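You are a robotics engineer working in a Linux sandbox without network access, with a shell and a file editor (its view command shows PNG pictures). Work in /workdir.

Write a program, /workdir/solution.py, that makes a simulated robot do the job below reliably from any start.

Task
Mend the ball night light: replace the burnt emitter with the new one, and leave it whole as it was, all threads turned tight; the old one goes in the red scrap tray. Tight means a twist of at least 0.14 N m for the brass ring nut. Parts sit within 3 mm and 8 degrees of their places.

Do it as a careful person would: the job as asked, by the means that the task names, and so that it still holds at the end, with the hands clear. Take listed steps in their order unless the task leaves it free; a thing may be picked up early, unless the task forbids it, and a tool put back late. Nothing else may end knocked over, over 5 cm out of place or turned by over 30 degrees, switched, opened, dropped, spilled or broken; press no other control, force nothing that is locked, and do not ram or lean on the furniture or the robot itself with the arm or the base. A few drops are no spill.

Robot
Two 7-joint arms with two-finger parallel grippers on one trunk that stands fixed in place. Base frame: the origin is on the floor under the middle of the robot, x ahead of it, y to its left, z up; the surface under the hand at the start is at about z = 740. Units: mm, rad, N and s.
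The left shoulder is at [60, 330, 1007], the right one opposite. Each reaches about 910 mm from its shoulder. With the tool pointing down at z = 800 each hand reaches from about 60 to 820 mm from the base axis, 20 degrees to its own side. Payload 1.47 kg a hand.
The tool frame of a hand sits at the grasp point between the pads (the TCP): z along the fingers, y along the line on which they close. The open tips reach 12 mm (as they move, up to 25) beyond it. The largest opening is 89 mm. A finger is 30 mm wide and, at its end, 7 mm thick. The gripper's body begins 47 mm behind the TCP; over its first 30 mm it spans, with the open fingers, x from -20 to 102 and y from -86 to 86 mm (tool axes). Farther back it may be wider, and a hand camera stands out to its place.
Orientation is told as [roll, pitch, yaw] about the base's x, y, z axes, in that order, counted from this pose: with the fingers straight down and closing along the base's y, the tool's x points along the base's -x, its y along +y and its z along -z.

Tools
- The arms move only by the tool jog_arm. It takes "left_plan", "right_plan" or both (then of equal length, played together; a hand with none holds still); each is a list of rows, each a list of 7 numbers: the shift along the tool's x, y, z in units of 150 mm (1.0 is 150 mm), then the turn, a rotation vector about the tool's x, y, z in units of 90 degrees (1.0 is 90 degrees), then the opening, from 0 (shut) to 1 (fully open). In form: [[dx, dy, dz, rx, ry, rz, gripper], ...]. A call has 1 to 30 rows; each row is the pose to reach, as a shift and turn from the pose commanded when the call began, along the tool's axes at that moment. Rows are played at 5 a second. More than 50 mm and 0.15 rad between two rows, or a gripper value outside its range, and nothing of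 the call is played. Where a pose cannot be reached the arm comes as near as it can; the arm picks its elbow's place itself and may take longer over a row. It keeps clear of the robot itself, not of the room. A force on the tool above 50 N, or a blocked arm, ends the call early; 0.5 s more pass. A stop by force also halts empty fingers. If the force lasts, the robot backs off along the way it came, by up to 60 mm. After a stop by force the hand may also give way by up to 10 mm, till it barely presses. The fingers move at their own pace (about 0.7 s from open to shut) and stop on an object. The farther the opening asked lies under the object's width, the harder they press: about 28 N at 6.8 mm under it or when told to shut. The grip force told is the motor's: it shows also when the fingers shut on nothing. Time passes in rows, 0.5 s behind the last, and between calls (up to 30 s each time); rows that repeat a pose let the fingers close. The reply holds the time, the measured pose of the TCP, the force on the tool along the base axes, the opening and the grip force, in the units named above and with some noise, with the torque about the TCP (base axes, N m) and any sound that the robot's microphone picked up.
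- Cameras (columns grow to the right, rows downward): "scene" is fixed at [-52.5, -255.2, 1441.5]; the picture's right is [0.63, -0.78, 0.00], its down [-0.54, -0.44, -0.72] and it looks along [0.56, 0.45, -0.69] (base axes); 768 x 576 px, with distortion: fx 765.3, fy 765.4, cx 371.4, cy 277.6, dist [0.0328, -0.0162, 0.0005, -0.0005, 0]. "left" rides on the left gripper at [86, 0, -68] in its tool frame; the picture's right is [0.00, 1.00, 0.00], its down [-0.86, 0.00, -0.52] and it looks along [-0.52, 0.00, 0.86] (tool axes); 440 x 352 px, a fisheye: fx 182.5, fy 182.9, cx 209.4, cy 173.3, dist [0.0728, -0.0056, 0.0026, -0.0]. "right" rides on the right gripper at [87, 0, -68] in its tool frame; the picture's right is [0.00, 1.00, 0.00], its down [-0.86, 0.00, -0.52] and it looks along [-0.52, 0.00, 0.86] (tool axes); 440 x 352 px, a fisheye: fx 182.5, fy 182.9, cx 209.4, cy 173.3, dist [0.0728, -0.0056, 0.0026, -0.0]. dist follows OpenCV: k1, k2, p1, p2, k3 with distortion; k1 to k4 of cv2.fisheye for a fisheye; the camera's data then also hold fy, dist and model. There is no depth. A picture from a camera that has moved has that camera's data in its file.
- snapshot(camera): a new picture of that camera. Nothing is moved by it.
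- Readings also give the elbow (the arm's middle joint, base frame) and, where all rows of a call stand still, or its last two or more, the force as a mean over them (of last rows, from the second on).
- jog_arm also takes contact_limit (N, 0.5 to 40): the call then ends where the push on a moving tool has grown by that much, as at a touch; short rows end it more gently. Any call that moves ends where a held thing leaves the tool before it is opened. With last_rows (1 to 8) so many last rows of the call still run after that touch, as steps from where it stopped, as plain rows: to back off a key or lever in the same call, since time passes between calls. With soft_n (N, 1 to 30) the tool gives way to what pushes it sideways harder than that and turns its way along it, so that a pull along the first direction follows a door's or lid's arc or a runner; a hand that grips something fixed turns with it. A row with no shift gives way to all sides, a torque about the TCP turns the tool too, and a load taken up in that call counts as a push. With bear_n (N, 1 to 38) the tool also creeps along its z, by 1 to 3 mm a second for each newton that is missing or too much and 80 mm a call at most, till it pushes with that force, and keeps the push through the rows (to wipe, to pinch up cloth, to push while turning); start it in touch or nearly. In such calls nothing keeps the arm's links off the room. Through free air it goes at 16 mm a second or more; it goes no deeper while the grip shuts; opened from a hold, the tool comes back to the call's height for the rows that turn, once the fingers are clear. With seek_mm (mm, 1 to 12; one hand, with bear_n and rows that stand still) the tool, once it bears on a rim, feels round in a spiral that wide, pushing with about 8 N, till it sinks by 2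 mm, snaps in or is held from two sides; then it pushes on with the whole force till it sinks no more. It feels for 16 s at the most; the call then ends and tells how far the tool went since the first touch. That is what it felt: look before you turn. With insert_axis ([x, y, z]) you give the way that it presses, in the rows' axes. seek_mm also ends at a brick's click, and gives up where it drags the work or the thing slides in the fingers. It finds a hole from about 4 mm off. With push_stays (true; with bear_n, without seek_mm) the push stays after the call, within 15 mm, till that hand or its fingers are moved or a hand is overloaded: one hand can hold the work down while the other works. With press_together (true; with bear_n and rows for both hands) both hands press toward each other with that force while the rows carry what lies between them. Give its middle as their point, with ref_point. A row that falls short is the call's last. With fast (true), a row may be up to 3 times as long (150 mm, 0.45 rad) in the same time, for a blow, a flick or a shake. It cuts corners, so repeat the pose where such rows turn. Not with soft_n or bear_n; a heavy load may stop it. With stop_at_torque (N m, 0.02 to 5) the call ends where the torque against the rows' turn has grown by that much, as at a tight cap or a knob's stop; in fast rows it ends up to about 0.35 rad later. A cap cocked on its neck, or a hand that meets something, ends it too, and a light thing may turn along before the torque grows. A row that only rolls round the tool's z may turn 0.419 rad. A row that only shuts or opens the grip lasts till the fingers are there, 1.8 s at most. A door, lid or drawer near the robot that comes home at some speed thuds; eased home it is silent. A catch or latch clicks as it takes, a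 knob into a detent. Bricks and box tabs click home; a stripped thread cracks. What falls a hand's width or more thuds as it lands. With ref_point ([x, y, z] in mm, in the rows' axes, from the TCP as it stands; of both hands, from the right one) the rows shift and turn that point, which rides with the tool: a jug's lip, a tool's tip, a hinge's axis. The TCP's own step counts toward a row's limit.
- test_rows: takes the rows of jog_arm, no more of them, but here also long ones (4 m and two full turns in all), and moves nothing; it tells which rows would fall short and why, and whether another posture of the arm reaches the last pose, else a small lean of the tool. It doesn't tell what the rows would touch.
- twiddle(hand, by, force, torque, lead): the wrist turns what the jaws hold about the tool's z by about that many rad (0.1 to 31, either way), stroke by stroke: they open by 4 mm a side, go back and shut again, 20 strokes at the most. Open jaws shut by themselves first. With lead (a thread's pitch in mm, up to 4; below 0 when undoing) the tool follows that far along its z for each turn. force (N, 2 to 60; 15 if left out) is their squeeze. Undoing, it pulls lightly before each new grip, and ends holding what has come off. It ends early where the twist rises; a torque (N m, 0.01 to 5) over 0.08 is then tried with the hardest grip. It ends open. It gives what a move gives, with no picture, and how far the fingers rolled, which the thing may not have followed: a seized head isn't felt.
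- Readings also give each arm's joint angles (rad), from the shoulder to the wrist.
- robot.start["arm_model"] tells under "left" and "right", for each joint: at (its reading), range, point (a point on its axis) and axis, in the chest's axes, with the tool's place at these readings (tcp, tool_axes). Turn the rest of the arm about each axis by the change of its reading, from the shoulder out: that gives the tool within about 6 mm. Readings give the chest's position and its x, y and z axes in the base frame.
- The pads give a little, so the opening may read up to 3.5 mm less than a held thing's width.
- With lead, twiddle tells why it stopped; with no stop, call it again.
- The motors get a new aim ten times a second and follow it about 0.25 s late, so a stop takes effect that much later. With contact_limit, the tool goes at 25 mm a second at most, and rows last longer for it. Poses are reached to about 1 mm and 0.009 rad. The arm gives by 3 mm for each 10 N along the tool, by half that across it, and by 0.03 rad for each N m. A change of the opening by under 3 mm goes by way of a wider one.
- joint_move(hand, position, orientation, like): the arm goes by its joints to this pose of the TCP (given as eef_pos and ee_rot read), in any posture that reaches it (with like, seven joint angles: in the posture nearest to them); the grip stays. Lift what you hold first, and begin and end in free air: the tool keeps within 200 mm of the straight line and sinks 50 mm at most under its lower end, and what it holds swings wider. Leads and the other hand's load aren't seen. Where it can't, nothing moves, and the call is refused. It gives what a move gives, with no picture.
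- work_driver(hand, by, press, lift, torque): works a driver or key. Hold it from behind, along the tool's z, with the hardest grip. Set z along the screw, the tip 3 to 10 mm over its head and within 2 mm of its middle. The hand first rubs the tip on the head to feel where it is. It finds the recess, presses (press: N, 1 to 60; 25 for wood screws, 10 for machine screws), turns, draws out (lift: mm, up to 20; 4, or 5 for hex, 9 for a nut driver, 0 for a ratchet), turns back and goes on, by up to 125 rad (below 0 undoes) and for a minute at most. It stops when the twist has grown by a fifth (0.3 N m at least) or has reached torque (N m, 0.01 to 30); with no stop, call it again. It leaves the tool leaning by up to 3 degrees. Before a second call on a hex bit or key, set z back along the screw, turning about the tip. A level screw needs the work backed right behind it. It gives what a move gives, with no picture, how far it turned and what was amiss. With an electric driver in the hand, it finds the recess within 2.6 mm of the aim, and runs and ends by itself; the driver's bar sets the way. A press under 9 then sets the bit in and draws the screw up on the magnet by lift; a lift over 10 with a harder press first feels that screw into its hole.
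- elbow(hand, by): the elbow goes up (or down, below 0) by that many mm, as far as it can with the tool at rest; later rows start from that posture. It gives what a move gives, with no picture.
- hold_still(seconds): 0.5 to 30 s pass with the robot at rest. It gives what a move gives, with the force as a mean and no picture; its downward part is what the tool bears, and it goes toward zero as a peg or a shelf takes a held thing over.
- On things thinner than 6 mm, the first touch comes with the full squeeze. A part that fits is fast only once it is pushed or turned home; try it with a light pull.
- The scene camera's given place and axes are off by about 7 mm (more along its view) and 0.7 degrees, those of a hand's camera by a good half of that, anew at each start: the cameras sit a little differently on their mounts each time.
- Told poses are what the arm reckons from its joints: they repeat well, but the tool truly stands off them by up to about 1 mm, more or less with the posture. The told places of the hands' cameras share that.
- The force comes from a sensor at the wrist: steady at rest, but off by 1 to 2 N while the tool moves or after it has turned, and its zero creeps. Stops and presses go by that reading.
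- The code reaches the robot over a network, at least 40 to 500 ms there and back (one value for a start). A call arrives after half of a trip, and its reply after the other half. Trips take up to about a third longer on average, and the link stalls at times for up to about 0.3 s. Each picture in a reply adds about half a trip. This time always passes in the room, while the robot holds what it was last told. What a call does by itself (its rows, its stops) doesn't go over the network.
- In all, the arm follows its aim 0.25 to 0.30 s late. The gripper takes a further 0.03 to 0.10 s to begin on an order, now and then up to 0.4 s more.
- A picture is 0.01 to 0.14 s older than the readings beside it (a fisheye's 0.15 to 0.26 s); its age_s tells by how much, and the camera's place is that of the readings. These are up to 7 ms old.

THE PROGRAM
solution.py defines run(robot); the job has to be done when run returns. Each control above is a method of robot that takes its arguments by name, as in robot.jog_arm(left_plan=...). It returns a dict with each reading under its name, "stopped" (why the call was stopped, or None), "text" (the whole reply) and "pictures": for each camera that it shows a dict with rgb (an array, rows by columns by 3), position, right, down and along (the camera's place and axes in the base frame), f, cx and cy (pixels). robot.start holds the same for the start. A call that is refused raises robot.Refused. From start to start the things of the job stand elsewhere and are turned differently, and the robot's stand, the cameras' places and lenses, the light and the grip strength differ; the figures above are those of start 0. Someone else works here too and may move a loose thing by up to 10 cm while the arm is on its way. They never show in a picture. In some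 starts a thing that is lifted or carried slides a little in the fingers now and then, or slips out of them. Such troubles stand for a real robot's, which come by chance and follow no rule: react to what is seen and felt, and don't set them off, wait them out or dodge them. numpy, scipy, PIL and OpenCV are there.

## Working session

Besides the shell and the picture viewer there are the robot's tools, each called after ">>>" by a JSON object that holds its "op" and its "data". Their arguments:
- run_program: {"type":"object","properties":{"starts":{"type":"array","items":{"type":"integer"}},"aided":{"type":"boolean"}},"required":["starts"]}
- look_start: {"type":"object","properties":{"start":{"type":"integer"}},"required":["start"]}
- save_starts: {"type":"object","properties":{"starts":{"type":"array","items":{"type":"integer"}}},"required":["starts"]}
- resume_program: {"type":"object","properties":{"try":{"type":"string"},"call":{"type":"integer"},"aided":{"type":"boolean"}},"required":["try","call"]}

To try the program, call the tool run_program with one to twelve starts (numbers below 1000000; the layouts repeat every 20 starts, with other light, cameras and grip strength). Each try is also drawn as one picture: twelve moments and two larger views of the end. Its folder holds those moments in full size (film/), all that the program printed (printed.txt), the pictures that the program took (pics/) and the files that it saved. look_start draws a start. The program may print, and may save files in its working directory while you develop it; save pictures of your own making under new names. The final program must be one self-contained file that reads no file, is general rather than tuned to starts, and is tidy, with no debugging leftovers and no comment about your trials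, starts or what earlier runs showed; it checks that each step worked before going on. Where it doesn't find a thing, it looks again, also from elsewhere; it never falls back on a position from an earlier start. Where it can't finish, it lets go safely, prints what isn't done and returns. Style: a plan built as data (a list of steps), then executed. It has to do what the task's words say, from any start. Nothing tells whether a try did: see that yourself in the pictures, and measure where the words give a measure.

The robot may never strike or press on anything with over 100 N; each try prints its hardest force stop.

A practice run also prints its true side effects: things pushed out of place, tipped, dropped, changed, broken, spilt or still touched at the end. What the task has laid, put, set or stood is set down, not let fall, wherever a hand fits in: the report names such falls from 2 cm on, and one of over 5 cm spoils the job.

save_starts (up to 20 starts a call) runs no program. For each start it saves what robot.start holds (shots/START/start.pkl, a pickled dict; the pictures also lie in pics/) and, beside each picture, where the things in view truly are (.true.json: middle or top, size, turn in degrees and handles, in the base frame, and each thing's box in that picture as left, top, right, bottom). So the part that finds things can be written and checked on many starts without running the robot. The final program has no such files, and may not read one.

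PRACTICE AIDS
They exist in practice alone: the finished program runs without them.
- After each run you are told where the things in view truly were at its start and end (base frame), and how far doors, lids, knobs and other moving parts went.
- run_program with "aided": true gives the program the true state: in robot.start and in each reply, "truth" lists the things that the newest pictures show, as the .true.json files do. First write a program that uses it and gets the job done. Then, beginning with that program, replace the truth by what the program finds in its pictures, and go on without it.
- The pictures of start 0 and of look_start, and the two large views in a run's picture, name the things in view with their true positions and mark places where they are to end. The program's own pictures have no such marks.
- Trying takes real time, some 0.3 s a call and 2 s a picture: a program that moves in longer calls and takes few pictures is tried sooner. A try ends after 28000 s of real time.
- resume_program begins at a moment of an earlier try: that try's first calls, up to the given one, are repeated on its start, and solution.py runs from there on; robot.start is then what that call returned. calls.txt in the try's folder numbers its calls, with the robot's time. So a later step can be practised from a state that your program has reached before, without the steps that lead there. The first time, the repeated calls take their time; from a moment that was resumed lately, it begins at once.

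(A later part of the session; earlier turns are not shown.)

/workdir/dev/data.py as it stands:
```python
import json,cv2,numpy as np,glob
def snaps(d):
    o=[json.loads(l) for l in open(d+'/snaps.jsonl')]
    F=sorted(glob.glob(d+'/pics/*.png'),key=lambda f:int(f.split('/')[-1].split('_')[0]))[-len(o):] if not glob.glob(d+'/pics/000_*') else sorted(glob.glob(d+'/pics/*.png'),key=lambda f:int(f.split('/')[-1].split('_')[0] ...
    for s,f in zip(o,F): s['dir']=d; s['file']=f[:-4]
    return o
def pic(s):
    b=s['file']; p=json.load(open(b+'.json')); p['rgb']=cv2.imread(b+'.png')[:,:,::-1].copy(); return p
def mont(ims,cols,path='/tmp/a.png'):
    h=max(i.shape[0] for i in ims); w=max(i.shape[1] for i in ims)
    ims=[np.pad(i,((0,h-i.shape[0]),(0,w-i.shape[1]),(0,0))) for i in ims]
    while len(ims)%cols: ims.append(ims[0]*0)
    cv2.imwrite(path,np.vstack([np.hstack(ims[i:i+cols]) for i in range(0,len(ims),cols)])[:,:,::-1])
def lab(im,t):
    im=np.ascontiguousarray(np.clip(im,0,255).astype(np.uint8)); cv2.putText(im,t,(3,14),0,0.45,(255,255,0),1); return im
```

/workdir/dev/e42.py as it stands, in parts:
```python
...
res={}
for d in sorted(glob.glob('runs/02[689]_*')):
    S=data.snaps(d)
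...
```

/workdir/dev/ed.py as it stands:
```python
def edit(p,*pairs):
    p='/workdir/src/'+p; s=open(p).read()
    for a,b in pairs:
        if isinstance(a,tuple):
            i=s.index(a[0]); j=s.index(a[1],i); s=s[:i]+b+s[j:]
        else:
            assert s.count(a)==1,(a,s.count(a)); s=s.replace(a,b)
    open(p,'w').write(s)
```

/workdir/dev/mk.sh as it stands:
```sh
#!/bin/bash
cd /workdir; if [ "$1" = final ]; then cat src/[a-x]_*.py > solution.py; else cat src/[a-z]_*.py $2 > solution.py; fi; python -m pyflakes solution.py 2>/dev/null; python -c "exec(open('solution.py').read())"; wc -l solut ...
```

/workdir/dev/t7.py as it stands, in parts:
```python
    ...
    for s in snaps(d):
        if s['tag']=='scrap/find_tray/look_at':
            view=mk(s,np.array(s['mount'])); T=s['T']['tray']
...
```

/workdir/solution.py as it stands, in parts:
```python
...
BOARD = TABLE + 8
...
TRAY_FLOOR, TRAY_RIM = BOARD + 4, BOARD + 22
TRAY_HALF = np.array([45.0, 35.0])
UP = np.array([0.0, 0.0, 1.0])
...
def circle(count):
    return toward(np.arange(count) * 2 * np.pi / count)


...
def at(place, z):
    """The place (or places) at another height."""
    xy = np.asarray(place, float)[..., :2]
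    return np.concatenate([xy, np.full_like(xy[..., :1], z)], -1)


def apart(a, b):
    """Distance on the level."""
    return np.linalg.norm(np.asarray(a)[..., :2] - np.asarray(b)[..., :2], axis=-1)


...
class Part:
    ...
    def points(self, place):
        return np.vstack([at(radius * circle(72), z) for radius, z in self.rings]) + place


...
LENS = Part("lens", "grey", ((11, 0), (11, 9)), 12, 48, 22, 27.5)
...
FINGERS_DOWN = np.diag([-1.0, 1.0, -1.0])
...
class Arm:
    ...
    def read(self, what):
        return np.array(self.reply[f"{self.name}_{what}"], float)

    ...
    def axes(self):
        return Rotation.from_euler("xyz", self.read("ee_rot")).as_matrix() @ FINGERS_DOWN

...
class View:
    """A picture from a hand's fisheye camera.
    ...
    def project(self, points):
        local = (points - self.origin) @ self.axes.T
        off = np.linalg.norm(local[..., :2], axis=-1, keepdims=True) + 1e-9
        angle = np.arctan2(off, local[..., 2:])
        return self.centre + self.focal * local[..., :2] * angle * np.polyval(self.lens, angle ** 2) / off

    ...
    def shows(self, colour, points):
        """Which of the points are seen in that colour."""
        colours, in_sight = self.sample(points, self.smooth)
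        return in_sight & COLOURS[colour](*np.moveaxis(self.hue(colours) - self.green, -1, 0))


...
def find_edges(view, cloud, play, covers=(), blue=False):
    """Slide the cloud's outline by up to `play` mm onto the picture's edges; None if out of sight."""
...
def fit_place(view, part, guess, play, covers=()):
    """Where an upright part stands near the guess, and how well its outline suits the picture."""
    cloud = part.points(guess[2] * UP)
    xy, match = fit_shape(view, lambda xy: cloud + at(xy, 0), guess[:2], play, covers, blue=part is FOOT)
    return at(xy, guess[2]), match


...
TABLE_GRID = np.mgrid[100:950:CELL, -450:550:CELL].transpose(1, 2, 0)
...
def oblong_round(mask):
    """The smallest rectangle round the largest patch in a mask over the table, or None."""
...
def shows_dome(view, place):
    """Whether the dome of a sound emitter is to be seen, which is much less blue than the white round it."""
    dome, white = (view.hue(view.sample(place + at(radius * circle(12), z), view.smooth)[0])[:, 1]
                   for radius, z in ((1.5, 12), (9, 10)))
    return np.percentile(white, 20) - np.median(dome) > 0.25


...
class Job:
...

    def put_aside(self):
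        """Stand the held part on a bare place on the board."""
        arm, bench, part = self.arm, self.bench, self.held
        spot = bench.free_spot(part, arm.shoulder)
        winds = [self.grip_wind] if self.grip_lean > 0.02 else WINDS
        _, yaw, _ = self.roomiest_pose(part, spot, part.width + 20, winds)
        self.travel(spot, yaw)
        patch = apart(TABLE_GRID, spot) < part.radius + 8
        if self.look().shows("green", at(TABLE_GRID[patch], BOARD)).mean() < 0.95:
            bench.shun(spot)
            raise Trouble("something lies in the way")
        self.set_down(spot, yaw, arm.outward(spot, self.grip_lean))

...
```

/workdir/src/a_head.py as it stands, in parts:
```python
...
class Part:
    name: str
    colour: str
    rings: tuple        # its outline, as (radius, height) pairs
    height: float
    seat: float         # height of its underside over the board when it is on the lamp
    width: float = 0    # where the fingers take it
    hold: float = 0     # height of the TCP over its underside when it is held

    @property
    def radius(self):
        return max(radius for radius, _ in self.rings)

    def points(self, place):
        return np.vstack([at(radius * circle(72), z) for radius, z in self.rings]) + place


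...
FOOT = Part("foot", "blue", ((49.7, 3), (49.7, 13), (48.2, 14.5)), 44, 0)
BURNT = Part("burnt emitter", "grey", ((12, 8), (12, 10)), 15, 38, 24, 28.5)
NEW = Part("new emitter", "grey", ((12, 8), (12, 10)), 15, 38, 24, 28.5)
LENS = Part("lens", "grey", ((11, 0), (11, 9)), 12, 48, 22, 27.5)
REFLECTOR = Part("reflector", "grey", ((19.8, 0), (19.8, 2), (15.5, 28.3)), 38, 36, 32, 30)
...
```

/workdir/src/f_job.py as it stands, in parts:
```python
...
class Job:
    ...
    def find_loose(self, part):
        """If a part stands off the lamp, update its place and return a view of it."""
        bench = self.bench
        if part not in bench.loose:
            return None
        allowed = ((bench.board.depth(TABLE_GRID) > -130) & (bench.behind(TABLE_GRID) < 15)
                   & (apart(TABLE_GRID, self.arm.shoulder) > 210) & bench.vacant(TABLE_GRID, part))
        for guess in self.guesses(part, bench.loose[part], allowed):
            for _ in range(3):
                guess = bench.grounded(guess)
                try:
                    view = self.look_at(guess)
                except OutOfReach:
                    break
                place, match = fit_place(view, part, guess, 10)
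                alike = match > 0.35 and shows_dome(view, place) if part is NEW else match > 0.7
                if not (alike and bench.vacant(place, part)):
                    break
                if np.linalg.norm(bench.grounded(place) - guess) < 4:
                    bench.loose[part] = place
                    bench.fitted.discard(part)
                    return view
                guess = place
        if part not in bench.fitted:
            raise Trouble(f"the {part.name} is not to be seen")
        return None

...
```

```bash
cd /workdir && cat > dev/e43.py <<'E'
import json,sys,glob,pickle
sys.path.insert(0,'dev')
import data
exec(open('/workdir/solution.py').read())
P={'lens':LENS}
out=[]
for d in sorted(glob.glob('runs/02[1689]_*')):
    S=data.snaps(d)
    for s in S:
        if s['cam']!='left' or 'file' not in s or not s['tag'].endswith('find_loose/look_at') or not s['T']: continue
        p=data.pic(s); axes=Rotation.from_euler('xyz',s['rot']).as_matrix()@FINGERS_DOWN
        v=View(p,np.array(s['tcp']),axes,s['w'],np.array(s['mount']))
        g=np.array(s['tcp'])+50*axes[:,0]
        n,t=min(s['T'].items(),key=lambda kv:apart(kv[1],g))
        if apart(t,g)>45 or n not in P or t[5]>770: continue
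        pl,m=fit_place(v,LENS,at(t,t[5]),10)
        e=find_edges(v,LENS.points(pl),3); c=v.project(pl+6*UP).astype(int); k=5
        im=cv2.resize(p['rgb'][c[1]-24:c[1]+24,c[0]-24:c[0]+24],None,fx=k,fy=k,interpolation=cv2.INTER_CUBIC)
        for q in e.pixels: cv2.circle(im,((q-c+24.5)*k).astype(int).tolist(),1,(255,0,0),-1)
        out.append((m,data.lab(im,'%.2f %s'%(m,d[5:])))); break
out.sort(key=lambda x:x[0]); print([round(float(m),2) for m,_ in out])
data.mont([i for _,i in out[:10]],5)
E
OMP_NUM_THREADS=1 python dev/e43.py
```

```text
[0.7, 0.85, 0.85, 0.85, 0.92, 0.92, 0.95, 0.97, 0.98, 0.98, 1.0, 1.0, 1.0, 1.0, 1.0, 1.0, 1.0, 1.0, 1.0, 1.0, 1.0, 1.0, 1.0, 1.0, 1.0, 1.0, 1.0, 1.0, 1.0, 1.0, 1.0, 1.0, 1.0, 1.0, 1.0, 1.0, 1.0, 1.0, 1.0, 1.0, 1.0, 1.0, 1.0, 1.0, 1.0, 1.0]
```

View /tmp/a.png

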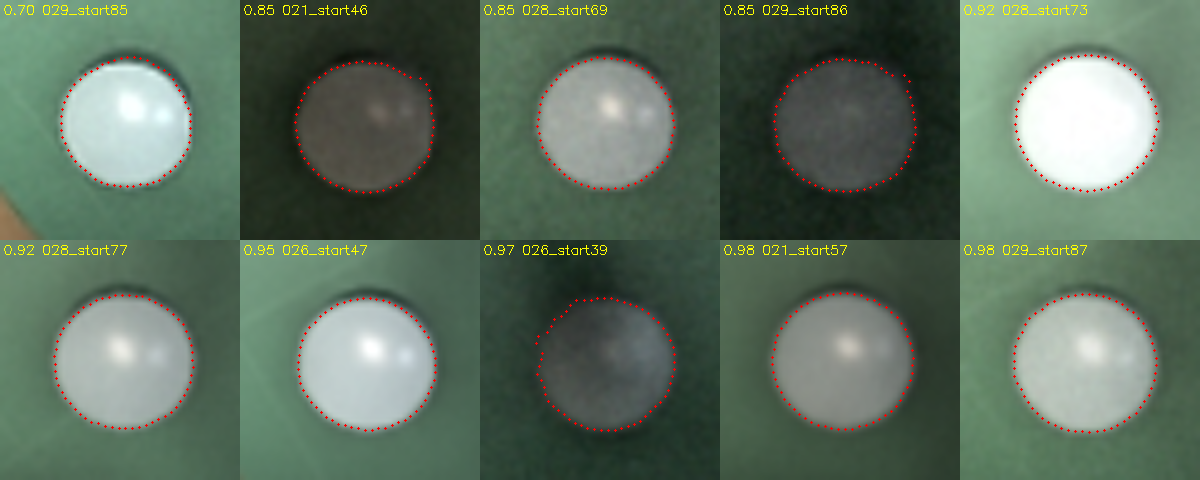

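```bash
cd /workdir && python - <<'E'
exec(open('/workdir/dev/ed.py').read())
edit('a_head.py',('''    rings: tuple        # its outline, as (radius, height) pairs
    height: float
    seat: float         # height of its underside over the board when it is on the lamp
    width: float = 0    # where the fingers take it
    hold: float = 0     # height of the TCP over its underside when it is held
''','''    rings: tuple            # its outline, as (radius, height) pairs
    height: float
    seat: float             # height of its underside over the board when it is on the lamp
    width: float = 0        # where the fingers take it
    hold: float = 0         # height of the TCP over its underside when it is held
    likeness: float = 0.7   # share of its outline that a picture has to show
'''),
('''"burnt emitter", "grey", ((12, 8), (12, 10)), 15, 38, 24, 28.5)''','''"burnt emitter", "grey", ((12, 8), (12, 10)), 15, 38, 24, 28.5, likeness=0.55)'''),
('''"new emitter", "grey", ((12, 8), (12, 10)), 15, 38, 24, 28.5)''','''"new emitter", "grey", ((12, 8), (12, 10)), 15, 38, 24, 28.5, likeness=0.35)'''),
('''12, 48, 22, 27.5)''','''12, 48, 22, 27.5, likeness=0.55)'''))
edit('f_job.py',('''alike = match > 0.35 and shows_dome(view, place) if part is NEW else match > 0.7''','''alike = match > part.likeness and (part is not NEW or shows_dome(view, place))'''))
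E
dev/mk.sh final; grep -n 'shows_dome\|likeness' solution.py dev/fake.py; cat dev/fake.py | head -150
```

```text
1219 solution.py
solution.py:69:    likeness: float = 0.7   # share of its outline that a picture has to show
solution.py:82:BURNT = Part("burnt emitter", "grey", ((12, 8), (12, 10)), 15, 38, 24, 28.5, likeness=0.55)
solution.py:83:NEW = Part("new emitter", "grey", ((12, 8), (12, 10)), 15, 38, 24, 28.5, likeness=0.35)
solution.py:84:LENS = Part("lens", "grey", ((11, 0), (11, 9)), 12, 48, 22, 27.5, likeness=0.55)
solution.py:566:def shows_dome(view, place):
solution.py:776:                alike = match > part.likeness and (part is not NEW or shows_dome(view, place))
"""toy kinematic robot + renderer for logic tests: python dev/fake.py LAYOUT SEED PTROUBLE"""
import sys,os,pickle,json,glob,copy,numpy as np,cv2
cv2.setNumThreads(1)
G={}; exec(compile(open('/workdir/solution.py').read(),'solution.py','exec'),G); globals().update({k:v for k,v in G.items() if k[0]!='_' and k!='print'})
NOCL=np.zeros(TABLE_GRID.shape[:2],bool)
class Fake:
    class Refused(Exception): pass
    def __init__(s,n,seed,pt):
        N=n; n%=20; s.start=pickle.load(open(f'/workdir/shots/{n}/start.pkl','rb')); s.start.pop('truth',None); s.rng=np.random.default_rng(seed); s.pt=pt; T={}; s.ev=[]
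        for f in glob.glob(f'/workdir/shots/{n}/pics/*.true.json'):
            for t in json.load(open(f))['things']:
                if 'centre' in t: T[t['name'].split()[-1]]=(np.array(t['centre']),np.radians(t['yaw']))
        if N>=100:
            g=np.random.default_rng(N); U=g.uniform; B=np.array([U(375,480) if N%3 else U(480,740),U(0,150)]); a=U(-.17,.17); A=toward(np.array([a,a+QUARTER]))
            while True:
                f,t,e=U([-56,-55],[58,75]),U([-112,-230],[112,-30]),U([-180,-240],[100,40]); ty=U(0,7); O=Oblong(t,ty-a,TRAY_HALF)
                if -128.5<e[0]<-120: e[0]=U(-133,-128.5)
                if -O.depth(f)>62 and -O.depth(e)>30 and apart(e,f)>88 and apart(B+f@A,(60,330))<745: break
            T={'board':(B,a-QUARTER),'tray':(B+t@A,ty),'foot':(B+f@A,U(0,7)),'emitter':(B+e@A,U(0,7))}; s.info=[int(apart(T[k][0],(60,330))) for k in('foot','tray','emitter')]
        s.b=b=Bench(); b.board=Oblong(T['board'][0][:2],T['board'][1],BOARD_HALF); b.tray=Oblong(T['tray'][0][:2],T['tray'][1],TRAY_HALF); b.foot=at(T['foot'][0],BOARD); s.fy=T['foot'][1]
        s.P={p:b.seat(p) for p in b.fitted}; s.P[NEW]=b.grounded(T['emitter'][0]); s.ey=T['emitter'][1]; s.on=set(b.fitted)
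        s.p=np.array(s.start['left_eef_pos']); s.R=tool_axes(0); s.yaw=2*np.pi*(s.start["left_joint angles"][6]>0); s.w=89; s.h=None; s.nut=0; s.t=0; s.F=np.zeros(3); s.Tz=0; s.calls=0; s.pics=0
        c=s.start['pictures']['left']; s.cp=(np.array(c['position'])-s.p)@s.R; s.ca=np.array([c[k] for k in('right','down','along')])@s.R
    def reply(s,stop=None,txt=''):
        r=dict(s.start); s.calls+=1; az=np.arctan2(s.p[1]-330,s.p[0]-60); j=s.yaw-az-np.pi; assert abs(j)<3.1 or s.calls<3,j
        r.update({'left_eef_pos':s.p.round(1).tolist(),'left_ee_rot':Rotation.from_matrix(s.R@FINGERS_DOWN).as_euler('xyz').round(3).tolist(),'left_grip_width':s.w,'left_ft_force':s.F.tolist(),'left_wrist_torque':[0,0,s.Tz],'left_joint angles':[0]*6+[j],'stopped':stop,'text':txt+'\n'+(stop or ''),'clock':round(s.t),'pictures':{}}); return r
    def joint_move(s,hand,position,orientation,like):
        if hand=='left': s.p=np.array(position,float); s.R=tool_axes(orientation[2]); s.yaw=np.arctan2(s.p[1]-330,s.p[0]-60)+np.pi+like[6]
        return s.reply()
    def hold_still(s,**k): return s.reply()
    def floor(s,p,q,push=False):
        if apart(q,s.b.foot)<2.5:
            z=BOARD+p.seat
            if p is NEW and p not in s.on and not(push and abs(wrap(s.ey-s.fy,QUARTER))<.1): z+=6
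            if p is NUT: z+=LEAD*(np.clip(s.nut,0,THREAD) if p in s.on else THREAD)
            return z
        if apart(q,s.b.foot)<20: return BOARD+p.seat+8
        for o,r in s.P.items():
            if o is not p and o not in s.on and apart(q,r)<p.radius+o.radius-3: return r[2]+o.height
        return s.b.grounded(q)[2]
    def blocked(s,p,R,push):
        if s.h:
            q=p+R@s.off
            if q[2]<s.floor(s.h,q,push)-.01: return True
        if p[2]>900: return False
        B=Bench(); B.__dict__.update(s.b.__dict__); B.fitted=set(); B.loose={}; B.clutter=NOCL; pts=B.obstacles(None,at(p,TABLE)); pts=[pts[apart(pts,s.b.foot)>30]]+[np.vstack([o.points(q),q+o.height*UP,q+[3,0,o.height-(o.height<16)*0],q+[0,3,o.height]]) for o,q in s.P.items() if o is not s.h]
        pts=np.vstack(pts); pts=pts[(apart(pts,p)<110)&(pts[:,2]>p[2]-36)]
        return len(pts) and clearance(pts,p,R,s.w+.2)<0
    def rnd(s,part,q,d):
        B=Bench(); B.__dict__.update(s.b.__dict__); B.loose={o:r for o,r in s.P.items() if o not in s.on}
        for _ in range(999):
            r=q+at(s.rng.uniform(0,d)*toward(s.rng.uniform(0,7)),0); d+=.1
            if B.room(r,part)>part.radius+12 and B.board.depth(r)>part.radius: return B.grounded(r)
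    def drop(s,slip=False):
        p,q=s.h,s.P[s.h]; s.h=None
        if apart(q,s.b.foot)<2.5 and (not slip or (p not in(NEW,BALL,BURNT) and s.rng.random()<.6)):
            q[2]=s.floor(p,q)
            if p is NUT and p not in s.on: s.nut=THREAD
            s.on.add(p)
        elif slip or apart(q,s.b.foot)<50: s.P[p]=s.rnd(p,q,40)
        else:
            if q[2]-s.b.grounded(q)[2]>15: s.ev.append('FALL '+p.name)
            s.P[p]=s.b.grounded(q)
    def jog_arm(s,left_plan,contact_limit=None,bear_n=None,stop_at_torque=None,**k):
        p0,R0=s.p.copy(),s.R.copy(); txt=''; assert len(left_plan)<=30; s.t+=.8; s.F=np.zeros(3); last=np.zeros(6)
        if s.rng.random()<s.pt:
            c=[o for o in s.P if o not in s.on and o is not s.h and o is not BURNT and(apart(s.P[o],s.p)>5 or s.p[2]>800)]
            if c: o=min(c,key=lambda o:apart(s.P[o],s.p)); s.P[o]=s.rnd(o,s.P[o],100); s.ev.append('move '+o.name)
        for row in left_plan:
            row=np.array(row); assert 0<=row[6]<=1 and np.linalg.norm(row[:3]-last[:3])*150<=50; last=row
            p=p0+R0@row[:3]*150; R=R0@Rotation.from_rotvec(row[3:6]*QUARTER).as_matrix(); s.t+=.2
            ln=R[:2,2]@unit(p[:2]-[60,330]); lim=np.interp(p[2],[780,850,980],[np.interp(np.arcsin(ln),[-.4,0,.4,.7,1],r) for r in([620,725,814,860,878],[615,719,814,866,892],[580,687,792,856,896])])
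            if apart(p,(60,330))>lim+2 and 'FAR' not in s.ev: s.ev.append('FAR')
            if bear_n:
                p=s.p.copy()
                while not s.blocked(p-.5*UP,R,bear_n>6): p-=.5*UP
            elif p[2]<s.p[2]-.6 and s.blocked(p,R,False):
                for i in range(99):
                    if not s.blocked(p,R,False): break
                    p=p+.5*UP
                s.p=p
                if s.h: s.P[s.h]=p+R@s.off
                if not contact_limit: s.ev.append('HIT')
                return s.reply('touch')
            d=Rotation.from_matrix(R@s.R.T).as_rotvec()@-R[:,2]; s.yaw+=d; dp=p-s.p; s.p,s.R=p,R
            if s.h:
                h=s.h; q=s.P[h]=p+R@s.off
                if h is NEW: s.ey+=d
                if h is NUT and h in s.on:
                    s.nut=min(THREAD+.01,s.nut+d); s.Tz=-min(0,s.nut)*.55
                    if stop_at_torque and s.Tz>stop_at_torque: return s.reply('torque')
                    if s.nut<THREAD and apart(dp,(0,0))>2:
                        s.b.foot=s.b.foot+at(dp,0)
                        for o in s.on-{NUT}: s.P[o]=s.b.seat(o)
                if h in s.on and q[2]>s.floor(h,q)+3:
                    if h is NUT and s.nut<THREAD: s.F[2]=-9
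                    else: s.on.discard(h)
                elif h in(NEW,BALL) and h not in s.on and bear_n and q[2]<BOARD+h.seat+1: s.on.add(h); txt='heard: snap'
                if h not in s.on and np.linalg.norm(dp)>2 and s.rng.random()<s.pt/2: s.ev.append('slip '+h.name); s.drop(True); s.w=row[6]*89; return s.reply('left the tool')
            w=row[6]*89
            if s.h and w>s.h.width: s.drop(); s.Tz=0
            if not s.h:
                for o,q in sorted(s.P.items(),key=lambda e:-e[0].width):
                    l=(q-p)@R
                    if w<o.width<=s.w and abs(l[0])<15 and abs(l[1])<8 and abs(l[2]-o.hold)<6: s.h=o; s.off=l*[1,0,1]; s.w=o.width; break
                else: s.w=w
        return s.reply(None,txt)
    def snapshot(s,camera):
        r=s.reply(); s.pics+=1
        if camera!='left': return r
        c=dict(s.start['pictures']['left']); c['position']=(s.p+s.R@s.cp).tolist(); c['right'],c['down'],c['along']=(s.ca@s.R.T).tolist()
        v=View(c,s.p,s.R,s.w,np.r_[s.ca@s.cp+[1,-1,1],.003,-.002,.002,0]); im=np.full((704,880,3),(150,118,88),np.uint8)
        def poly(pts,col,hull=True):
            if hull and unit(pts.mean(0)-v.origin)@v.axes[2]<.2: return
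            u=np.rint((v.project(pts)*2+.5).clip(-3000,3000)*16).astype(np.int32); cv2.fillPoly(im,[cv2.convexHull(u) if hull else u],col,cv2.LINE_8,4)
        b=s.b; poly(at(b.board.border(200),BOARD),(80,110,88),False); poly(np.vstack([at(b.tray.border(40),z) for z in(BOARD,TRAY_RIM)]),(150,48,40)); poly(FOOT.points(b.foot),(50,55,76)); poly(np.vstack([b.foot+at(20*circle(30),z) for z in(15,36)]),(150,143,136))
        poly(np.vstack([b.foot+at(8.5*toward(s.fy+np.arange(.5,4)*QUARTER),z) for z in(40,44)]),(220,210,200))
        for o,q in sorted(s.P.items(),key=lambda e:e[1][2]+e[0].height):
            poly(o.points(q),(150,120,50) if o is NUT else (130,124,118) if o is REFLECTOR else (200,190,181))
            if o in(NEW,BURNT):
                poly(q+at(4*circle(20),12),(200,160,60) if o is NEW else (40,38,36))
                for k in range(4): poly(q+at(8.3*toward(s.ey+k*QUARTER)+circle(9),10),(30,30,30))
        im=cv2.resize(im,(440,352),interpolation=cv2.INTER_AREA); im[cv2.dilate(v.free,np.ones((5,5)))==0]=15
        c['rgb']=(im+s.rng.normal(0,1.5,im.shape)).clip(0,255).astype(np.uint8); r['pictures']={'left':c}; return r
if __name__=='__main__':
    n,seed,pt=int(sys.argv[1]),int(sys.argv[2]),float(sys.argv[3]); d=f'/tmp/fk{n}_{seed}'; os.makedirs(d,exist_ok=True); os.chdir(d)
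    F=Fake(n,seed,pt); out=sys.stdout; sys.stdout=open('printed.txt','w'); G['run'](F); sys.stdout.close(); sys.stdout=out
    ok=F.on=={NEW,LENS,REFLECTOR,NUT,BALL} and F.nut<-.26 and F.b.tray.depth(F.P[BURNT])>5 and not F.h; L=open('printed.txt').read().strip().split('\n')
    print(n,seed,'OK' if ok else 'FAIL',round(F.t),F.calls,F.pics,len(L)-1,len(F.ev),getattr(F,'info',''),[e for e in F.ev if e[0] in "HF"],"" if ok and "mended" in L[-1] else (F.ev[-3:],L[-3:-1]))
```

```bash
cd /workdir && cat runs/02[689]_*/printed.txt runs/030_*/printed.txt | cut -c1-100 | sort | uniq -c | sort -rn; for d in runs/02[689]_*; do echo -n "$(grep -c 'snap  survey/scan' $d/log.txt)/$(grep -c 'tray_in  -> None' $d/log.txt)/$(grep -c ' snap ' $d/log.txt) "; done; echo; for d in runs/030_*; do echo -n "$(grep -c snapshot $d/calls.txt) "; done; echo; cat > dev/e44.py <<'E'
import json,sys,glob,pickle
sys.path.insert(0,'dev')
import data
exec(open('/workdir/solution.py').read())
G=[];Tr=[];Rd=[]
for d in sorted(glob.glob('runs/02[689]_*')):
    S=data.snaps(d); n=0
    for s in S:
        if s['cam']!='left' or 'file' not in s: continue
        if not (s['tag'].endswith('put_aside') or s['tag'].endswith('find_tray/look_at')): continue
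        p=data.pic(s); axes=Rotation.from_euler('xyz',s['rot']).as_matrix()@FINGERS_DOWN
        v=View(p,np.array(s['tcp']),axes,s['w'],np.array(s['mount'])); nm=s['file'][5:].replace('start','').replace('/pics/',':')[:-5]
        if s['tag'].endswith('put_aside'):
            r={22:11,24:12,32:19.8,40:20,52:25.8}; r=r[min(r,key=lambda w:abs(w-1-s['w']))]
            G.append((round(float(v.shows('green',at(TABLE_GRID[apart(TABLE_GRID,s['tcp'])<r+8],BOARD)).mean()),3),nm))
        else:
            t=oblong_round(v.shows("red", at(TABLE_GRID, TRAY_RIM - 1)) & v.shows("red", at(TABLE_GRID, TRAY_FLOOR)))
            Tr.append((round(float(abs(t.half-TRAY_HALF).max()),1) if t else 99,nm))
            b=s['T'].get('burnt')
            if b and b[5]<760 and s['w']>60: Rd.append((round(float(v.shows('red',at(b,TRAY_FLOOR)+at(7*circle(12),9)).mean()),2),nm))
print(len(G),sorted(G)[:12]); print(len(Tr),sorted(Tr)[-12:]); print(len(Rd),sorted(Rd)[-8:])
E
OMP_NUM_THREADS=1 python dev/e44.py
```

```text
     48 The night light is mended.
      3 Could not plug in the new emitter: the new emitter is not between the fingers
      2 Could not put back the lens: the lens is not between the fingers
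      1 Could not unscrew the ring nut: the ring nut does not come off
      1 Could not unscrew the ring nut: stopped in row 1 (left hand): the held thing left the tool
      1 Could not snap on the ball: the ball has slid in the fingers
      1 Could not snap on the ball: the ball has not snapped on
      1 Could not screw the ring nut tight: the ring nut is not between the fingers
      1 Could not put the burnt emitter in the scrap tray: stopped in row 5 (left hand): the held 
      1 Could not put back the reflector: the reflector is not between the fingers
      1 Could not put back the lens: stopped in row 5 (left hand): the held thing left the tool; the command
      1 Could not lay the new emitter ready: the left arm does not reach [ 245. -262.  886.]
2/0/34 2/0/36 2/0/34 2/0/42 2/0/34 2/0/54 2/0/34 2/0/34 2/0/34 2/0/35 2/0/50 2/0/43 2/0/34 2/0/35 2/0/34 2/0/35 2/0/34 2/0/34 2/0/34 2/0/46 2/0/34 2/0/34 2/0/67 2/0/35 2/0/41 2/0/41 2/0/35 2/0/47 2/0/35 2/0/35 2/0/53 2/0/44 2/0/44 2/0/45 2/0/37 2/0/35 
38 42 32 32 32 37 42 32 32 32 32 34 
157 [(0.983, '028_69:090'), (0.989, '028_79:090'), (0.993, '029_86:090'), (0.995, '029_80:092'), (0.997, '028_94:105'), (0.998, '026_39:091'), (1.0, '026_39:032'), (1.0, '026_39:106'), (1.0, '026_39:121'), (1.0, '026_41:032'), (1.0, '026_41:089'), (1.0, '026_41:104')]
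83 [(1.0, '029_93:160'), (1.5, '026_74:149'), (1.5, '026_74:157'), (1.6, '028_94:150'), (1.6, '028_94:157'), (1.8, '026_74:222'), (2.0, '026_41:134'), (2.0, '026_41:142'), (2.0, '028_71:136'), (2.0, '028_71:144'), (2.0, '028_81:135'), (2.0, '028_81:143')]
45 [(0.0, '029_86:143'), (0.0, '029_86:186'), (0.0, '029_87:143'), (0.0, '029_87:187'), (0.0, '029_88:159'), (0.0, '029_88:249'), (0.0, '029_93:160'), (0.0, '029_96:143')]
```

```bash
cd /workdir; export OMP_NUM_THREADS=1; dev/mk.sh; (seq 100 119 | xargs -P2 -I{} python dev/fake.py {} {} 0.012) 2>&1 | cut -c1-220
```

```text
1312 solution.py
100 100 OK 503 311 54 2 4 [488, 585, 540] [] 
101 101 OK 545 347 63 3 4 [506, 658, 602] [] 
102 102 OK 494 302 49 1 5 [491, 644, 570] [] 
103 103 OK 545 342 65 2 7 [465, 517, 486] [] 
104 104 OK 490 289 40 0 5 [411, 542, 420] [] 
105 105 OK 482 288 40 0 3 [615, 604, 552] [] 
107 107 OK 496 312 53 1 8 [480, 497, 659] [] 
106 106 OK 594 373 68 6 5 [452, 579, 423] [] 
108 108 OK 528 319 52 2 4 [674, 639, 784] [] 
109 109 OK 528 328 58 2 5 [396, 519, 450] [] 
110 110 OK 480 289 41 1 2 [485, 504, 595] [] 
111 111 OK 540 339 62 2 9 [544, 528, 728] [] 
113 113 OK 617 400 87 1 3 [453, 614, 542] [] 
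112 112 FAIL 614 442 151 7 4 [378, 573, 465] [] (['move lens', 'move lens', 'slip burnt emitter'], ['Could not put back the lens: the lens is not between the fingers', 'Could not put back the lens: the lens is not betwee
114 114 OK 506 301 44 1 3 [675, 798, 583] [] 
115 115 OK 488 301 50 2 7 [518, 460, 531] [] 
116 116 OK 633 416 90 6 9 [394, 493, 428] [] 
117 117 OK 707 470 113 5 9 [674, 675, 590] [] 
118 118 OK 502 305 50 2 2 [419, 409, 575] [] 
119 119 OK 540 343 71 3 5 [404, 482, 553] [] 
```

>>> {"op": "run_program", "data": {"starts": [85,89,114,152,100,101,102,103,104,105,106,107], "aided": true}}

```text
start 85: the program ran to its end; ended at 556 s after 286 calls; force stops 0; side effects: none; picture: runs/035_start85/film.png
truly, at the start (base frame, mm): night light foot middle [408.0, 99.0, 770.0], turned -109.0 degrees; silver reflector middle [408.0, 99.0, 803.0], turned -109.0 degrees; new emitter middle [316.0, -144.0, 755.0], turned -91.0 degrees; brass ring nut middle [408.0, 99.0, 783.0], turned -109.0 degrees; night light ball middle [408.0, 99.0, 834.0], turned -109.0 degrees; red scrap tray top [416.0, -34.0, 752.0], turned 139.0 degrees; red scrap tray middle [416.0, -34.0, 759.0], turned 139.0 degrees; night light leaflet middle [706.0, 143.0, 873.0], turned -78.0 degrees; green project board middle [379.0, 62.0, 748.0], turned -91.0 degrees
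truly, at the end (base frame, mm): night light foot middle [408.0, 99.0, 770.0], turned -126.0 degrees; silver reflector middle [408.0, 99.0, 803.0], turned -125.0 degrees; brass ring nut middle [408.0, 99.0, 783.0], turned -31.0 degrees; night light ball middle [408.0, 99.0, 834.0], turned -110.0 degrees; burnt emitter middle [417.0, -34.0, 759.0], turned -98.0 degrees; red scrap tray top [416.0, -34.0, 752.0], turned 139.0 degrees; green project board middle [379.0, 62.0, 748.0], turned -91.0 degrees; red scrap tray middle [416.0, -34.0, 759.0], turned 139.0 degrees; night light leaflet middle [706.0, 143.0, 873.0], turned -78.0 degrees
The night light is mended.

start 89: the program ran to its end; ended at 516 s after 305 calls; force stops 0; side effects: none; picture: runs/035_start89/film.png
truly, at the start (base frame, mm): night light foot middle [375.0, 98.0, 770.0], turned -100.0 degrees; silver reflector middle [375.0, 98.0, 803.0], turned -100.0 degrees; new emitter middle [502.0, 88.0, 755.0], turned 22.0 degrees; brass ring nut middle [375.0, 98.0, 783.0], turned -100.0 degrees; night light ball middle [375.0, 98.0, 834.0], turned -100.0 degrees; red scrap tray top [373.0, -114.0, 752.0], turned -35.0 degrees; red scrap tray middle [373.0, -114.0, 759.0], turned -35.0 degrees; night light leaflet middle [687.0, 103.0, 873.0], turned -92.0 degrees; green project board middle [428.0, 101.0, 748.0], turned -92.0 degrees
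truly, at the end (base frame, mm): night light foot middle [375.0, 99.0, 770.0], turned -100.0 degrees; silver reflector middle [376.0, 99.0, 803.0], turned -99.0 degrees; brass ring nut middle [375.0, 99.0, 783.0], turned -1.0 degrees; night light ball middle [376.0, 99.0, 834.0], turned -101.0 degrees; burnt emitter middle [372.0, -114.0, 759.0], turned -84.0 degrees; red scrap tray top [373.0, -114.0, 752.0], turned -35.0 degrees; green project board middle [428.0, 101.0, 748.0], turned -92.0 degrees; red scrap tray middle [373.0, -114.0, 759.0], turned -35.0 degrees; night light leaflet middle [687.0, 103.0, 873.0], turned -92.0 degrees
Could not unscrew the ring nut: something lies in the way
Could not unscrew the ring nut: something lies in the way
Could not take off the reflector: something lies in the way
Could not take off the reflector: something lies in the way
The night light is mended.

start 114: the program ran to its end; ended at 613 s after 405 calls; force stops 0; side effects: none; picture: runs/035_start114/film.png
truly, at the start (base frame, mm): night light foot middle [371.0, 16.0, 770.0], turned -112.0 degrees; silver reflector middle [371.0, 16.0, 803.0], turned -112.0 degrees; new emitter middle [243.0, -191.0, 747.0], turned 16.0 degrees; brass ring nut middle [371.0, 16.0, 783.0], turned -112.0 degrees; night light ball middle [371.0, 16.0, 834.0], turned -112.0 degrees; red scrap tray top [521.0, -29.0, 752.0], turned -46.0 degrees; night light leaflet middle [723.0, -46.0, 873.0], turned -87.0 degrees; green project board middle [412.0, 8.0, 748.0], turned -90.0 degrees; red scrap tray middle [521.0, -29.0, 759.0], turned -46.0 degrees
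truly, at the end (base frame, mm): night light foot middle [371.0, 16.0, 770.0], turned -114.0 degrees; silver reflector middle [371.0, 16.0, 803.0], turned -108.0 degrees; brass ring nut middle [371.0, 16.0, 783.0], turned -17.0 degrees; night light ball middle [371.0, 16.0, 834.0], turned -113.0 degrees; burnt emitter middle [521.0, -28.0, 759.0], turned -105.0 degrees; red scrap tray top [521.0, -29.0, 752.0], turned -46.0 degrees; green project board middle [412.0, 8.0, 748.0], turned -90.0 degrees; red scrap tray middle [521.0, -29.0, 759.0], turned -46.0 degrees; night light leaflet middle [723.0, -46.0, 873.0], turned -87.0 degrees
Could not put back the lens: the lens is not between the fingers
Could not put back the reflector: stopped in row 5 (left hand): the held thing left the to
The night light is mended.

start 152: the program ran to its end; ended at 574 s after 299 calls; force stops 0; side effects: none; picture: runs/035_start152/film.png
truly, at the start (base frame, mm): night light foot middle [708.0, 33.0, 770.0], turned -128.0 degrees; silver reflector middle [708.0, 33.0, 803.0], turned -128.0 degrees; new emitter middle [582.0, -75.0, 751.0], turned 117.0 degrees; brass ring nut middle [708.0, 33.0, 783.0], turned -128.0 degrees; night light ball middle [708.0, 33.0, 834.0], turned -128.0 degrees; red scrap tray top [700.0, -170.0, 752.0], turned 89.0 degrees; red scrap tray middle [700.0, -170.0, 759.0], turned 89.0 degrees
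truly, at the end (base frame, mm): night light foot middle [690.0, 41.0, 770.0], turned -128.0 degrees; silver reflector middle [690.0, 41.0, 803.0], turned -128.0 degrees; brass ring nut middle [690.0, 41.0, 783.0], turned -28.0 degrees; night light ball middle [690.0, 41.0, 834.0], turned -127.0 degrees; burnt emitter middle [701.0, -172.0, 759.0], turned -177.0 degrees; red scrap tray top [700.0, -170.0, 752.0], turned 89.0 degrees; green project board middle [718.0, 39.0, 748.0], turned -92.0 degrees; red scrap tray middle [700.0, -170.0, 759.0], turned 89.0 degrees; night light leaflet middle [1029.0, 123.0, 873.0], turned -74.0 degrees
The night light is mended.

start 100: the program ran to its end; ended at 464 s after 266 calls; force stops 0; side effects: none; picture: runs/035_start100/film.png
truly, at the start (base frame, mm): night light foot middle [383.0, 83.0, 770.0], turned -41.0 degrees; silver reflector middle [383.0, 83.0, 803.0], turned -41.0 degrees; new emitter middle [337.0, -101.0, 755.0], turned 61.0 degrees; brass ring nut middle [383.0, 83.0, 783.0], turned -41.0 degrees; night light ball middle [383.0, 83.0, 834.0], turned -41.0 degrees; red scrap tray top [481.0, -59.0, 752.0], turned 5.0 degrees; red scrap tray middle [481.0, -59.0, 759.0], turned 5.0 degrees; green project board middle [425.0, 12.0, 748.0], turned -87.0 degrees; night light leaflet middle [716.0, 41.0, 873.0], turned -99.0 degrees
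truly, at the end (base frame, mm): night light foot middle [383.0, 83.0, 770.0], turned -41.0 degrees; silver reflector middle [382.0, 83.0, 803.0], turned -40.0 degrees; brass ring nut middle [383.0, 83.0, 783.0], turned 67.0 degrees; night light ball middle [382.0, 83.0, 834.0], turned -41.0 degrees; burnt emitter middle [482.0, -59.0, 759.0], turned 17.0 degrees; red scrap tray top [481.0, -59.0, 752.0], turned 5.0 degrees; green project board middle [425.0, 12.0, 748.0], turned -87.0 degrees; red scrap tray middle [481.0, -59.0, 759.0], turned 5.0 degrees; night light leaflet middle [716.0, 41.0, 873.0], turned -99.0 degrees
The night light is mended.

start 101: the program ran to its end; ended at 475 s after 269 calls; force stops 0; side effects: none; picture: runs/035_start101/film.png
truly, at the start (base frame, mm): night light foot middle [350.0, 53.0, 770.0], turned -104.0 degrees; silver reflector middle [350.0, 53.0, 803.0], turned -104.0 degrees; new emitter middle [352.0, -175.0, 755.0], turned 156.0 degrees; brass ring nut middle [350.0, 53.0, 783.0], turned -104.0 degrees; night light ball middle [350.0, 53.0, 834.0], turned -104.0 degrees; red scrap tray top [507.0, -18.0, 752.0], turned 89.0 degrees; red scrap tray middle [507.0, -18.0, 759.0], turned 89.0 degrees; green project board middle [404.0, 12.0, 748.0], turned -84.0 degrees; night light leaflet middle [719.0, -3.0, 873.0], turned -99.0 degrees
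truly, at the end (base frame, mm): night light foot middle [349.0, 54.0, 770.0], turned -106.0 degrees; silver reflector middle [349.0, 54.0, 803.0], turned -107.0 degrees; brass ring nut middle [349.0, 54.0, 783.0], turned -9.0 degrees; night light ball middle [349.0, 54.0, 834.0], turned -105.0 degrees; burnt emitter middle [507.0, -18.0, 759.0], turned -133.0 degrees; red scrap tray top [507.0, -18.0, 752.0], turned 89.0 degrees; green project board middle [405.0, 12.0, 748.0], turned -84.0 degrees; red scrap tray middle [507.0, -18.0, 759.0], turned 89.0 degrees; night light leaflet middle [719.0, -3.0, 873.0], turned -99.0 degrees
The night light is mended.

start 102: the program ran to its end; ended at 485 s after 267 calls; force stops 0; side effects: none; picture: runs/035_start102/film.png
truly, at the start (base frame, mm): night light foot middle [446.0, 211.0, 770.0], turned -69.0 degrees; silver reflector middle [446.0, 211.0, 803.0], turned -69.0 degrees; new emitter middle [427.0, -28.0, 755.0], turned 56.0 degrees; brass ring nut middle [446.0, 211.0, 783.0], turned -69.0 degrees; night light ball middle [446.0, 211.0, 834.0], turned -69.0 degrees; red scrap tray top [488.0, 90.0, 752.0], turned 174.0 degrees; red scrap tray middle [488.0, 90.0, 759.0], turned 174.0 degrees; green project board middle [457.0, 146.0, 748.0], turned -94.0 degrees; night light leaflet middle [765.0, 195.0, 873.0], turned -83.0 degrees
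truly, at the end (base frame, mm): night light foot middle [446.0, 212.0, 770.0], turned -87.0 degrees; silver reflector middle [446.0, 212.0, 803.0], turned -88.0 degrees; brass ring nut middle [446.0, 212.0, 783.0], turned 9.0 degrees; night light ball middle [446.0, 212.0, 834.0], turned -69.0 degrees; burnt emitter middle [488.0, 91.0, 759.0], turned -41.0 degrees; red scrap tray top [488.0, 90.0, 752.0], turned 174.0 degrees; green project board middle [457.0, 146.0, 748.0], turned -94.0 degrees; red scrap tray middle [488.0, 90.0, 759.0], turned 174.0 degrees; night light leaflet middle [765.0, 195.0, 873.0], turned -83.0 degrees
The night light is mended.

start 103: the program ran to its end; ended at 943 s after 534 calls; force stops 0; side effects: none; picture: runs/035_start103/film.png
truly, at the start (base frame, mm): night light foot middle [393.0, 108.0, 770.0], turned -53.0 degrees; silver reflector middle [393.0, 108.0, 803.0], turned -53.0 degrees; new emitter middle [521.0, 58.0, 755.0], turned 55.0 degrees; brass ring nut middle [393.0, 108.0, 783.0], turned -53.0 degrees; night light ball middle [393.0, 108.0, 834.0], turned -53.0 degrees; red scrap tray top [480.0, -36.0, 752.0], turned 123.0 degrees; red scrap tray middle [480.0, -36.0, 759.0], turned 123.0 degrees; green project board middle [445.0, 137.0, 748.0], turned -87.0 degrees; night light leaflet middle [737.0, 32.0, 873.0], turned -82.0 degrees
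truly, at the end (base frame, mm): night light foot middle [392.0, 108.0, 770.0], turned -54.0 degrees; silver reflector middle [392.0, 109.0, 803.0], turned -54.0 degrees; brass ring nut middle [392.0, 108.0, 783.0], turned 35.0 degrees; night light ball middle [392.0, 109.0, 834.0], turned 20.0 degrees; burnt emitter middle [481.0, -36.0, 759.0], turned -61.0 degrees; red scrap tray top [480.0, -36.0, 752.0], turned 123.0 degrees; green project board middle [445.0, 137.0, 748.0], turned -87.0 degrees; red scrap tray middle [480.0, -36.0, 759.0], turned 123.0 degrees; night light leaflet middle [737.0, 32.0, 873.0], turned -82.0 degrees
Could not snap on the ball: the ball has not snapped on
Could not snap on the ball: the ball has not snapped on
The night light is mended.

start 104: the program ran to its end; ended at 496 s after 266 calls; force stops 0; side effects: none; picture: runs/035_start104/film.png
truly, at the start (base frame, mm): night light foot middle [425.0, 117.0, 770.0], turned -43.0 degrees; silver reflector middle [425.0, 117.0, 803.0], turned -43.0 degrees; new emitter middle [537.0, 48.0, 755.0], turned -34.0 degrees; brass ring nut middle [425.0, 117.0, 783.0], turned -43.0 degrees; night light ball middle [425.0, 117.0, 834.0], turned -43.0 degrees; red scrap tray top [359.0, -143.0, 752.0], turned -19.0 degrees; red scrap tray middle [359.0, -143.0, 759.0], turned -19.0 degrees; green project board middle [444.0, 79.0, 748.0], turned -89.0 degrees; night light leaflet middle [732.0, 38.0, 873.0], turned -79.0 degrees
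truly, at the end (base frame, mm): night light foot middle [425.0, 117.0, 770.0], turned -43.0 degrees; silver reflector middle [425.0, 118.0, 803.0], turned -43.0 degrees; brass ring nut middle [425.0, 117.0, 783.0], turned 57.0 degrees; night light ball middle [425.0, 118.0, 834.0], turned -43.0 degrees; burnt emitter middle [360.0, -144.0, 759.0], turned -13.0 degrees; red scrap tray top [360.0, -144.0, 752.0], turned -19.0 degrees; green project board middle [445.0, 79.0, 748.0], turned -89.0 degrees; red scrap tray middle [360.0, -144.0, 759.0], turned -19.0 degrees; night light leaflet middle [732.0, 38.0, 873.0], turned -79.0 degrees
The night light is mended.

start 105: the program ran to its end; ended at 450 s after 266 calls; force stops 0; side effects: none; picture: runs/035_start105/film.png
truly, at the start (base frame, mm): night light foot middle [408.0, 99.0, 770.0], turned -109.0 degrees; silver reflector middle [408.0, 99.0, 803.0], turned -109.0 degrees; new emitter middle [316.0, -144.0, 755.0], turned -91.0 degrees; brass ring nut middle [408.0, 99.0, 783.0], turned -109.0 degrees; night light ball middle [408.0, 99.0, 834.0], turned -109.0 degrees; red scrap tray top [416.0, -34.0, 752.0], turned 139.0 degrees; red scrap tray middle [416.0, -34.0, 759.0], turned 139.0 degrees; green project board middle [379.0, 62.0, 748.0], turned -91.0 degrees; night light leaflet middle [706.0, 142.0, 873.0], turned -78.0 degrees
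truly, at the end (base frame, mm): night light foot middle [408.0, 100.0, 770.0], turned -110.0 degrees; silver reflector middle [408.0, 100.0, 803.0], turned -98.0 degrees; brass ring nut middle [408.0, 100.0, 783.0], turned -9.0 degrees; night light ball middle [408.0, 100.0, 834.0], turned -108.0 degrees; burnt emitter middle [418.0, -33.0, 759.0], turned -98.0 degrees; red scrap tray top [417.0, -34.0, 752.0], turned 139.0 degrees; green project board middle [380.0, 62.0, 748.0], turned -91.0 degrees; red scrap tray middle [417.0, -34.0, 759.0], turned 139.0 degrees; night light leaflet middle [706.0, 142.0, 873.0], turned -78.0 degrees
The night light is mended.

start 106: the program ran to its end; ended at 534 s after 271 calls; force stops 0; side effects: none; picture: runs/035_start106/film.png
truly, at the start (base frame, mm): night light foot middle [452.0, 63.0, 770.0], turned -83.0 degrees; silver reflector middle [452.0, 63.0, 803.0], turned -83.0 degrees; new emitter middle [348.0, 91.0, 755.0], turned -104.0 degrees; brass ring nut middle [452.0, 63.0, 783.0], turned -83.0 degrees; night light ball middle [452.0, 63.0, 834.0], turned -83.0 degrees; red scrap tray top [348.0, -104.0, 752.0], turned 160.0 degrees; red scrap tray middle [348.0, -104.0, 759.0], turned 160.0 degrees; green project board middle [420.0, 97.0, 748.0], turned -95.0 degrees; night light leaflet middle [730.0, 29.0, 873.0], turned -78.0 degrees
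truly, at the end (base frame, mm): night light foot middle [450.0, 63.0, 770.0], turned -85.0 degrees; silver reflector middle [450.0, 63.0, 803.0], turned -85.0 degrees; brass ring nut middle [450.0, 63.0, 783.0], turned 10.0 degrees; night light ball middle [450.0, 63.0, 834.0], turned -83.0 degrees; burnt emitter middle [348.0, -105.0, 759.0], turned -53.0 degrees; red scrap tray top [348.0, -104.0, 752.0], turned 160.0 degrees; green project board middle [421.0, 97.0, 748.0], turned -95.0 degrees; red scrap tray middle [348.0, -104.0, 759.0], turned 160.0 degrees; night light leaflet middle [730.0, 29.0, 873.0], turned -78.0 degrees
The night light is mended.

start 107: the program ran to its end; ended at 455 s after 267 calls; force stops 0; side effects: none; picture: runs/035_start107/film.png
truly, at the start (base frame, mm): night light foot middle [402.0, 93.0, 770.0], turned -114.0 degrees; silver reflector middle [402.0, 93.0, 803.0], turned -114.0 degrees; new emitter middle [281.0, -30.0, 755.0], turned 7.0 degrees; brass ring nut middle [402.0, 93.0, 783.0], turned -114.0 degrees; night light ball middle [402.0, 93.0, 834.0], turned -114.0 degrees; red scrap tray top [330.0, -137.0, 752.0], turned -18.0 degrees; red scrap tray middle [330.0, -137.0, 759.0], turned -18.0 degrees; green project board middle [391.0, 53.0, 748.0], turned -99.0 degrees; night light leaflet middle [730.0, 144.0, 873.0], turned -89.0 degrees
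truly, at the end (base frame, mm): night light foot middle [401.0, 94.0, 770.0], turned -114.0 degrees; silver reflector middle [401.0, 93.0, 803.0], turned -113.0 degrees; brass ring nut middle [401.0, 94.0, 783.0], turned -14.0 degrees; night light ball middle [401.0, 93.0, 834.0], turned -114.0 degrees; burnt emitter middle [330.0, -137.0, 759.0], turned -82.0 degrees; red scrap tray top [330.0, -137.0, 752.0], turned -18.0 degrees; green project board middle [391.0, 53.0, 748.0], turned -99.0 degrees; red scrap tray middle [330.0, -137.0, 759.0], turned -18.0 degrees; night light leaflet middle [730.0, 144.0, 873.0], turned -89.0 degrees
The night light is mended.
```

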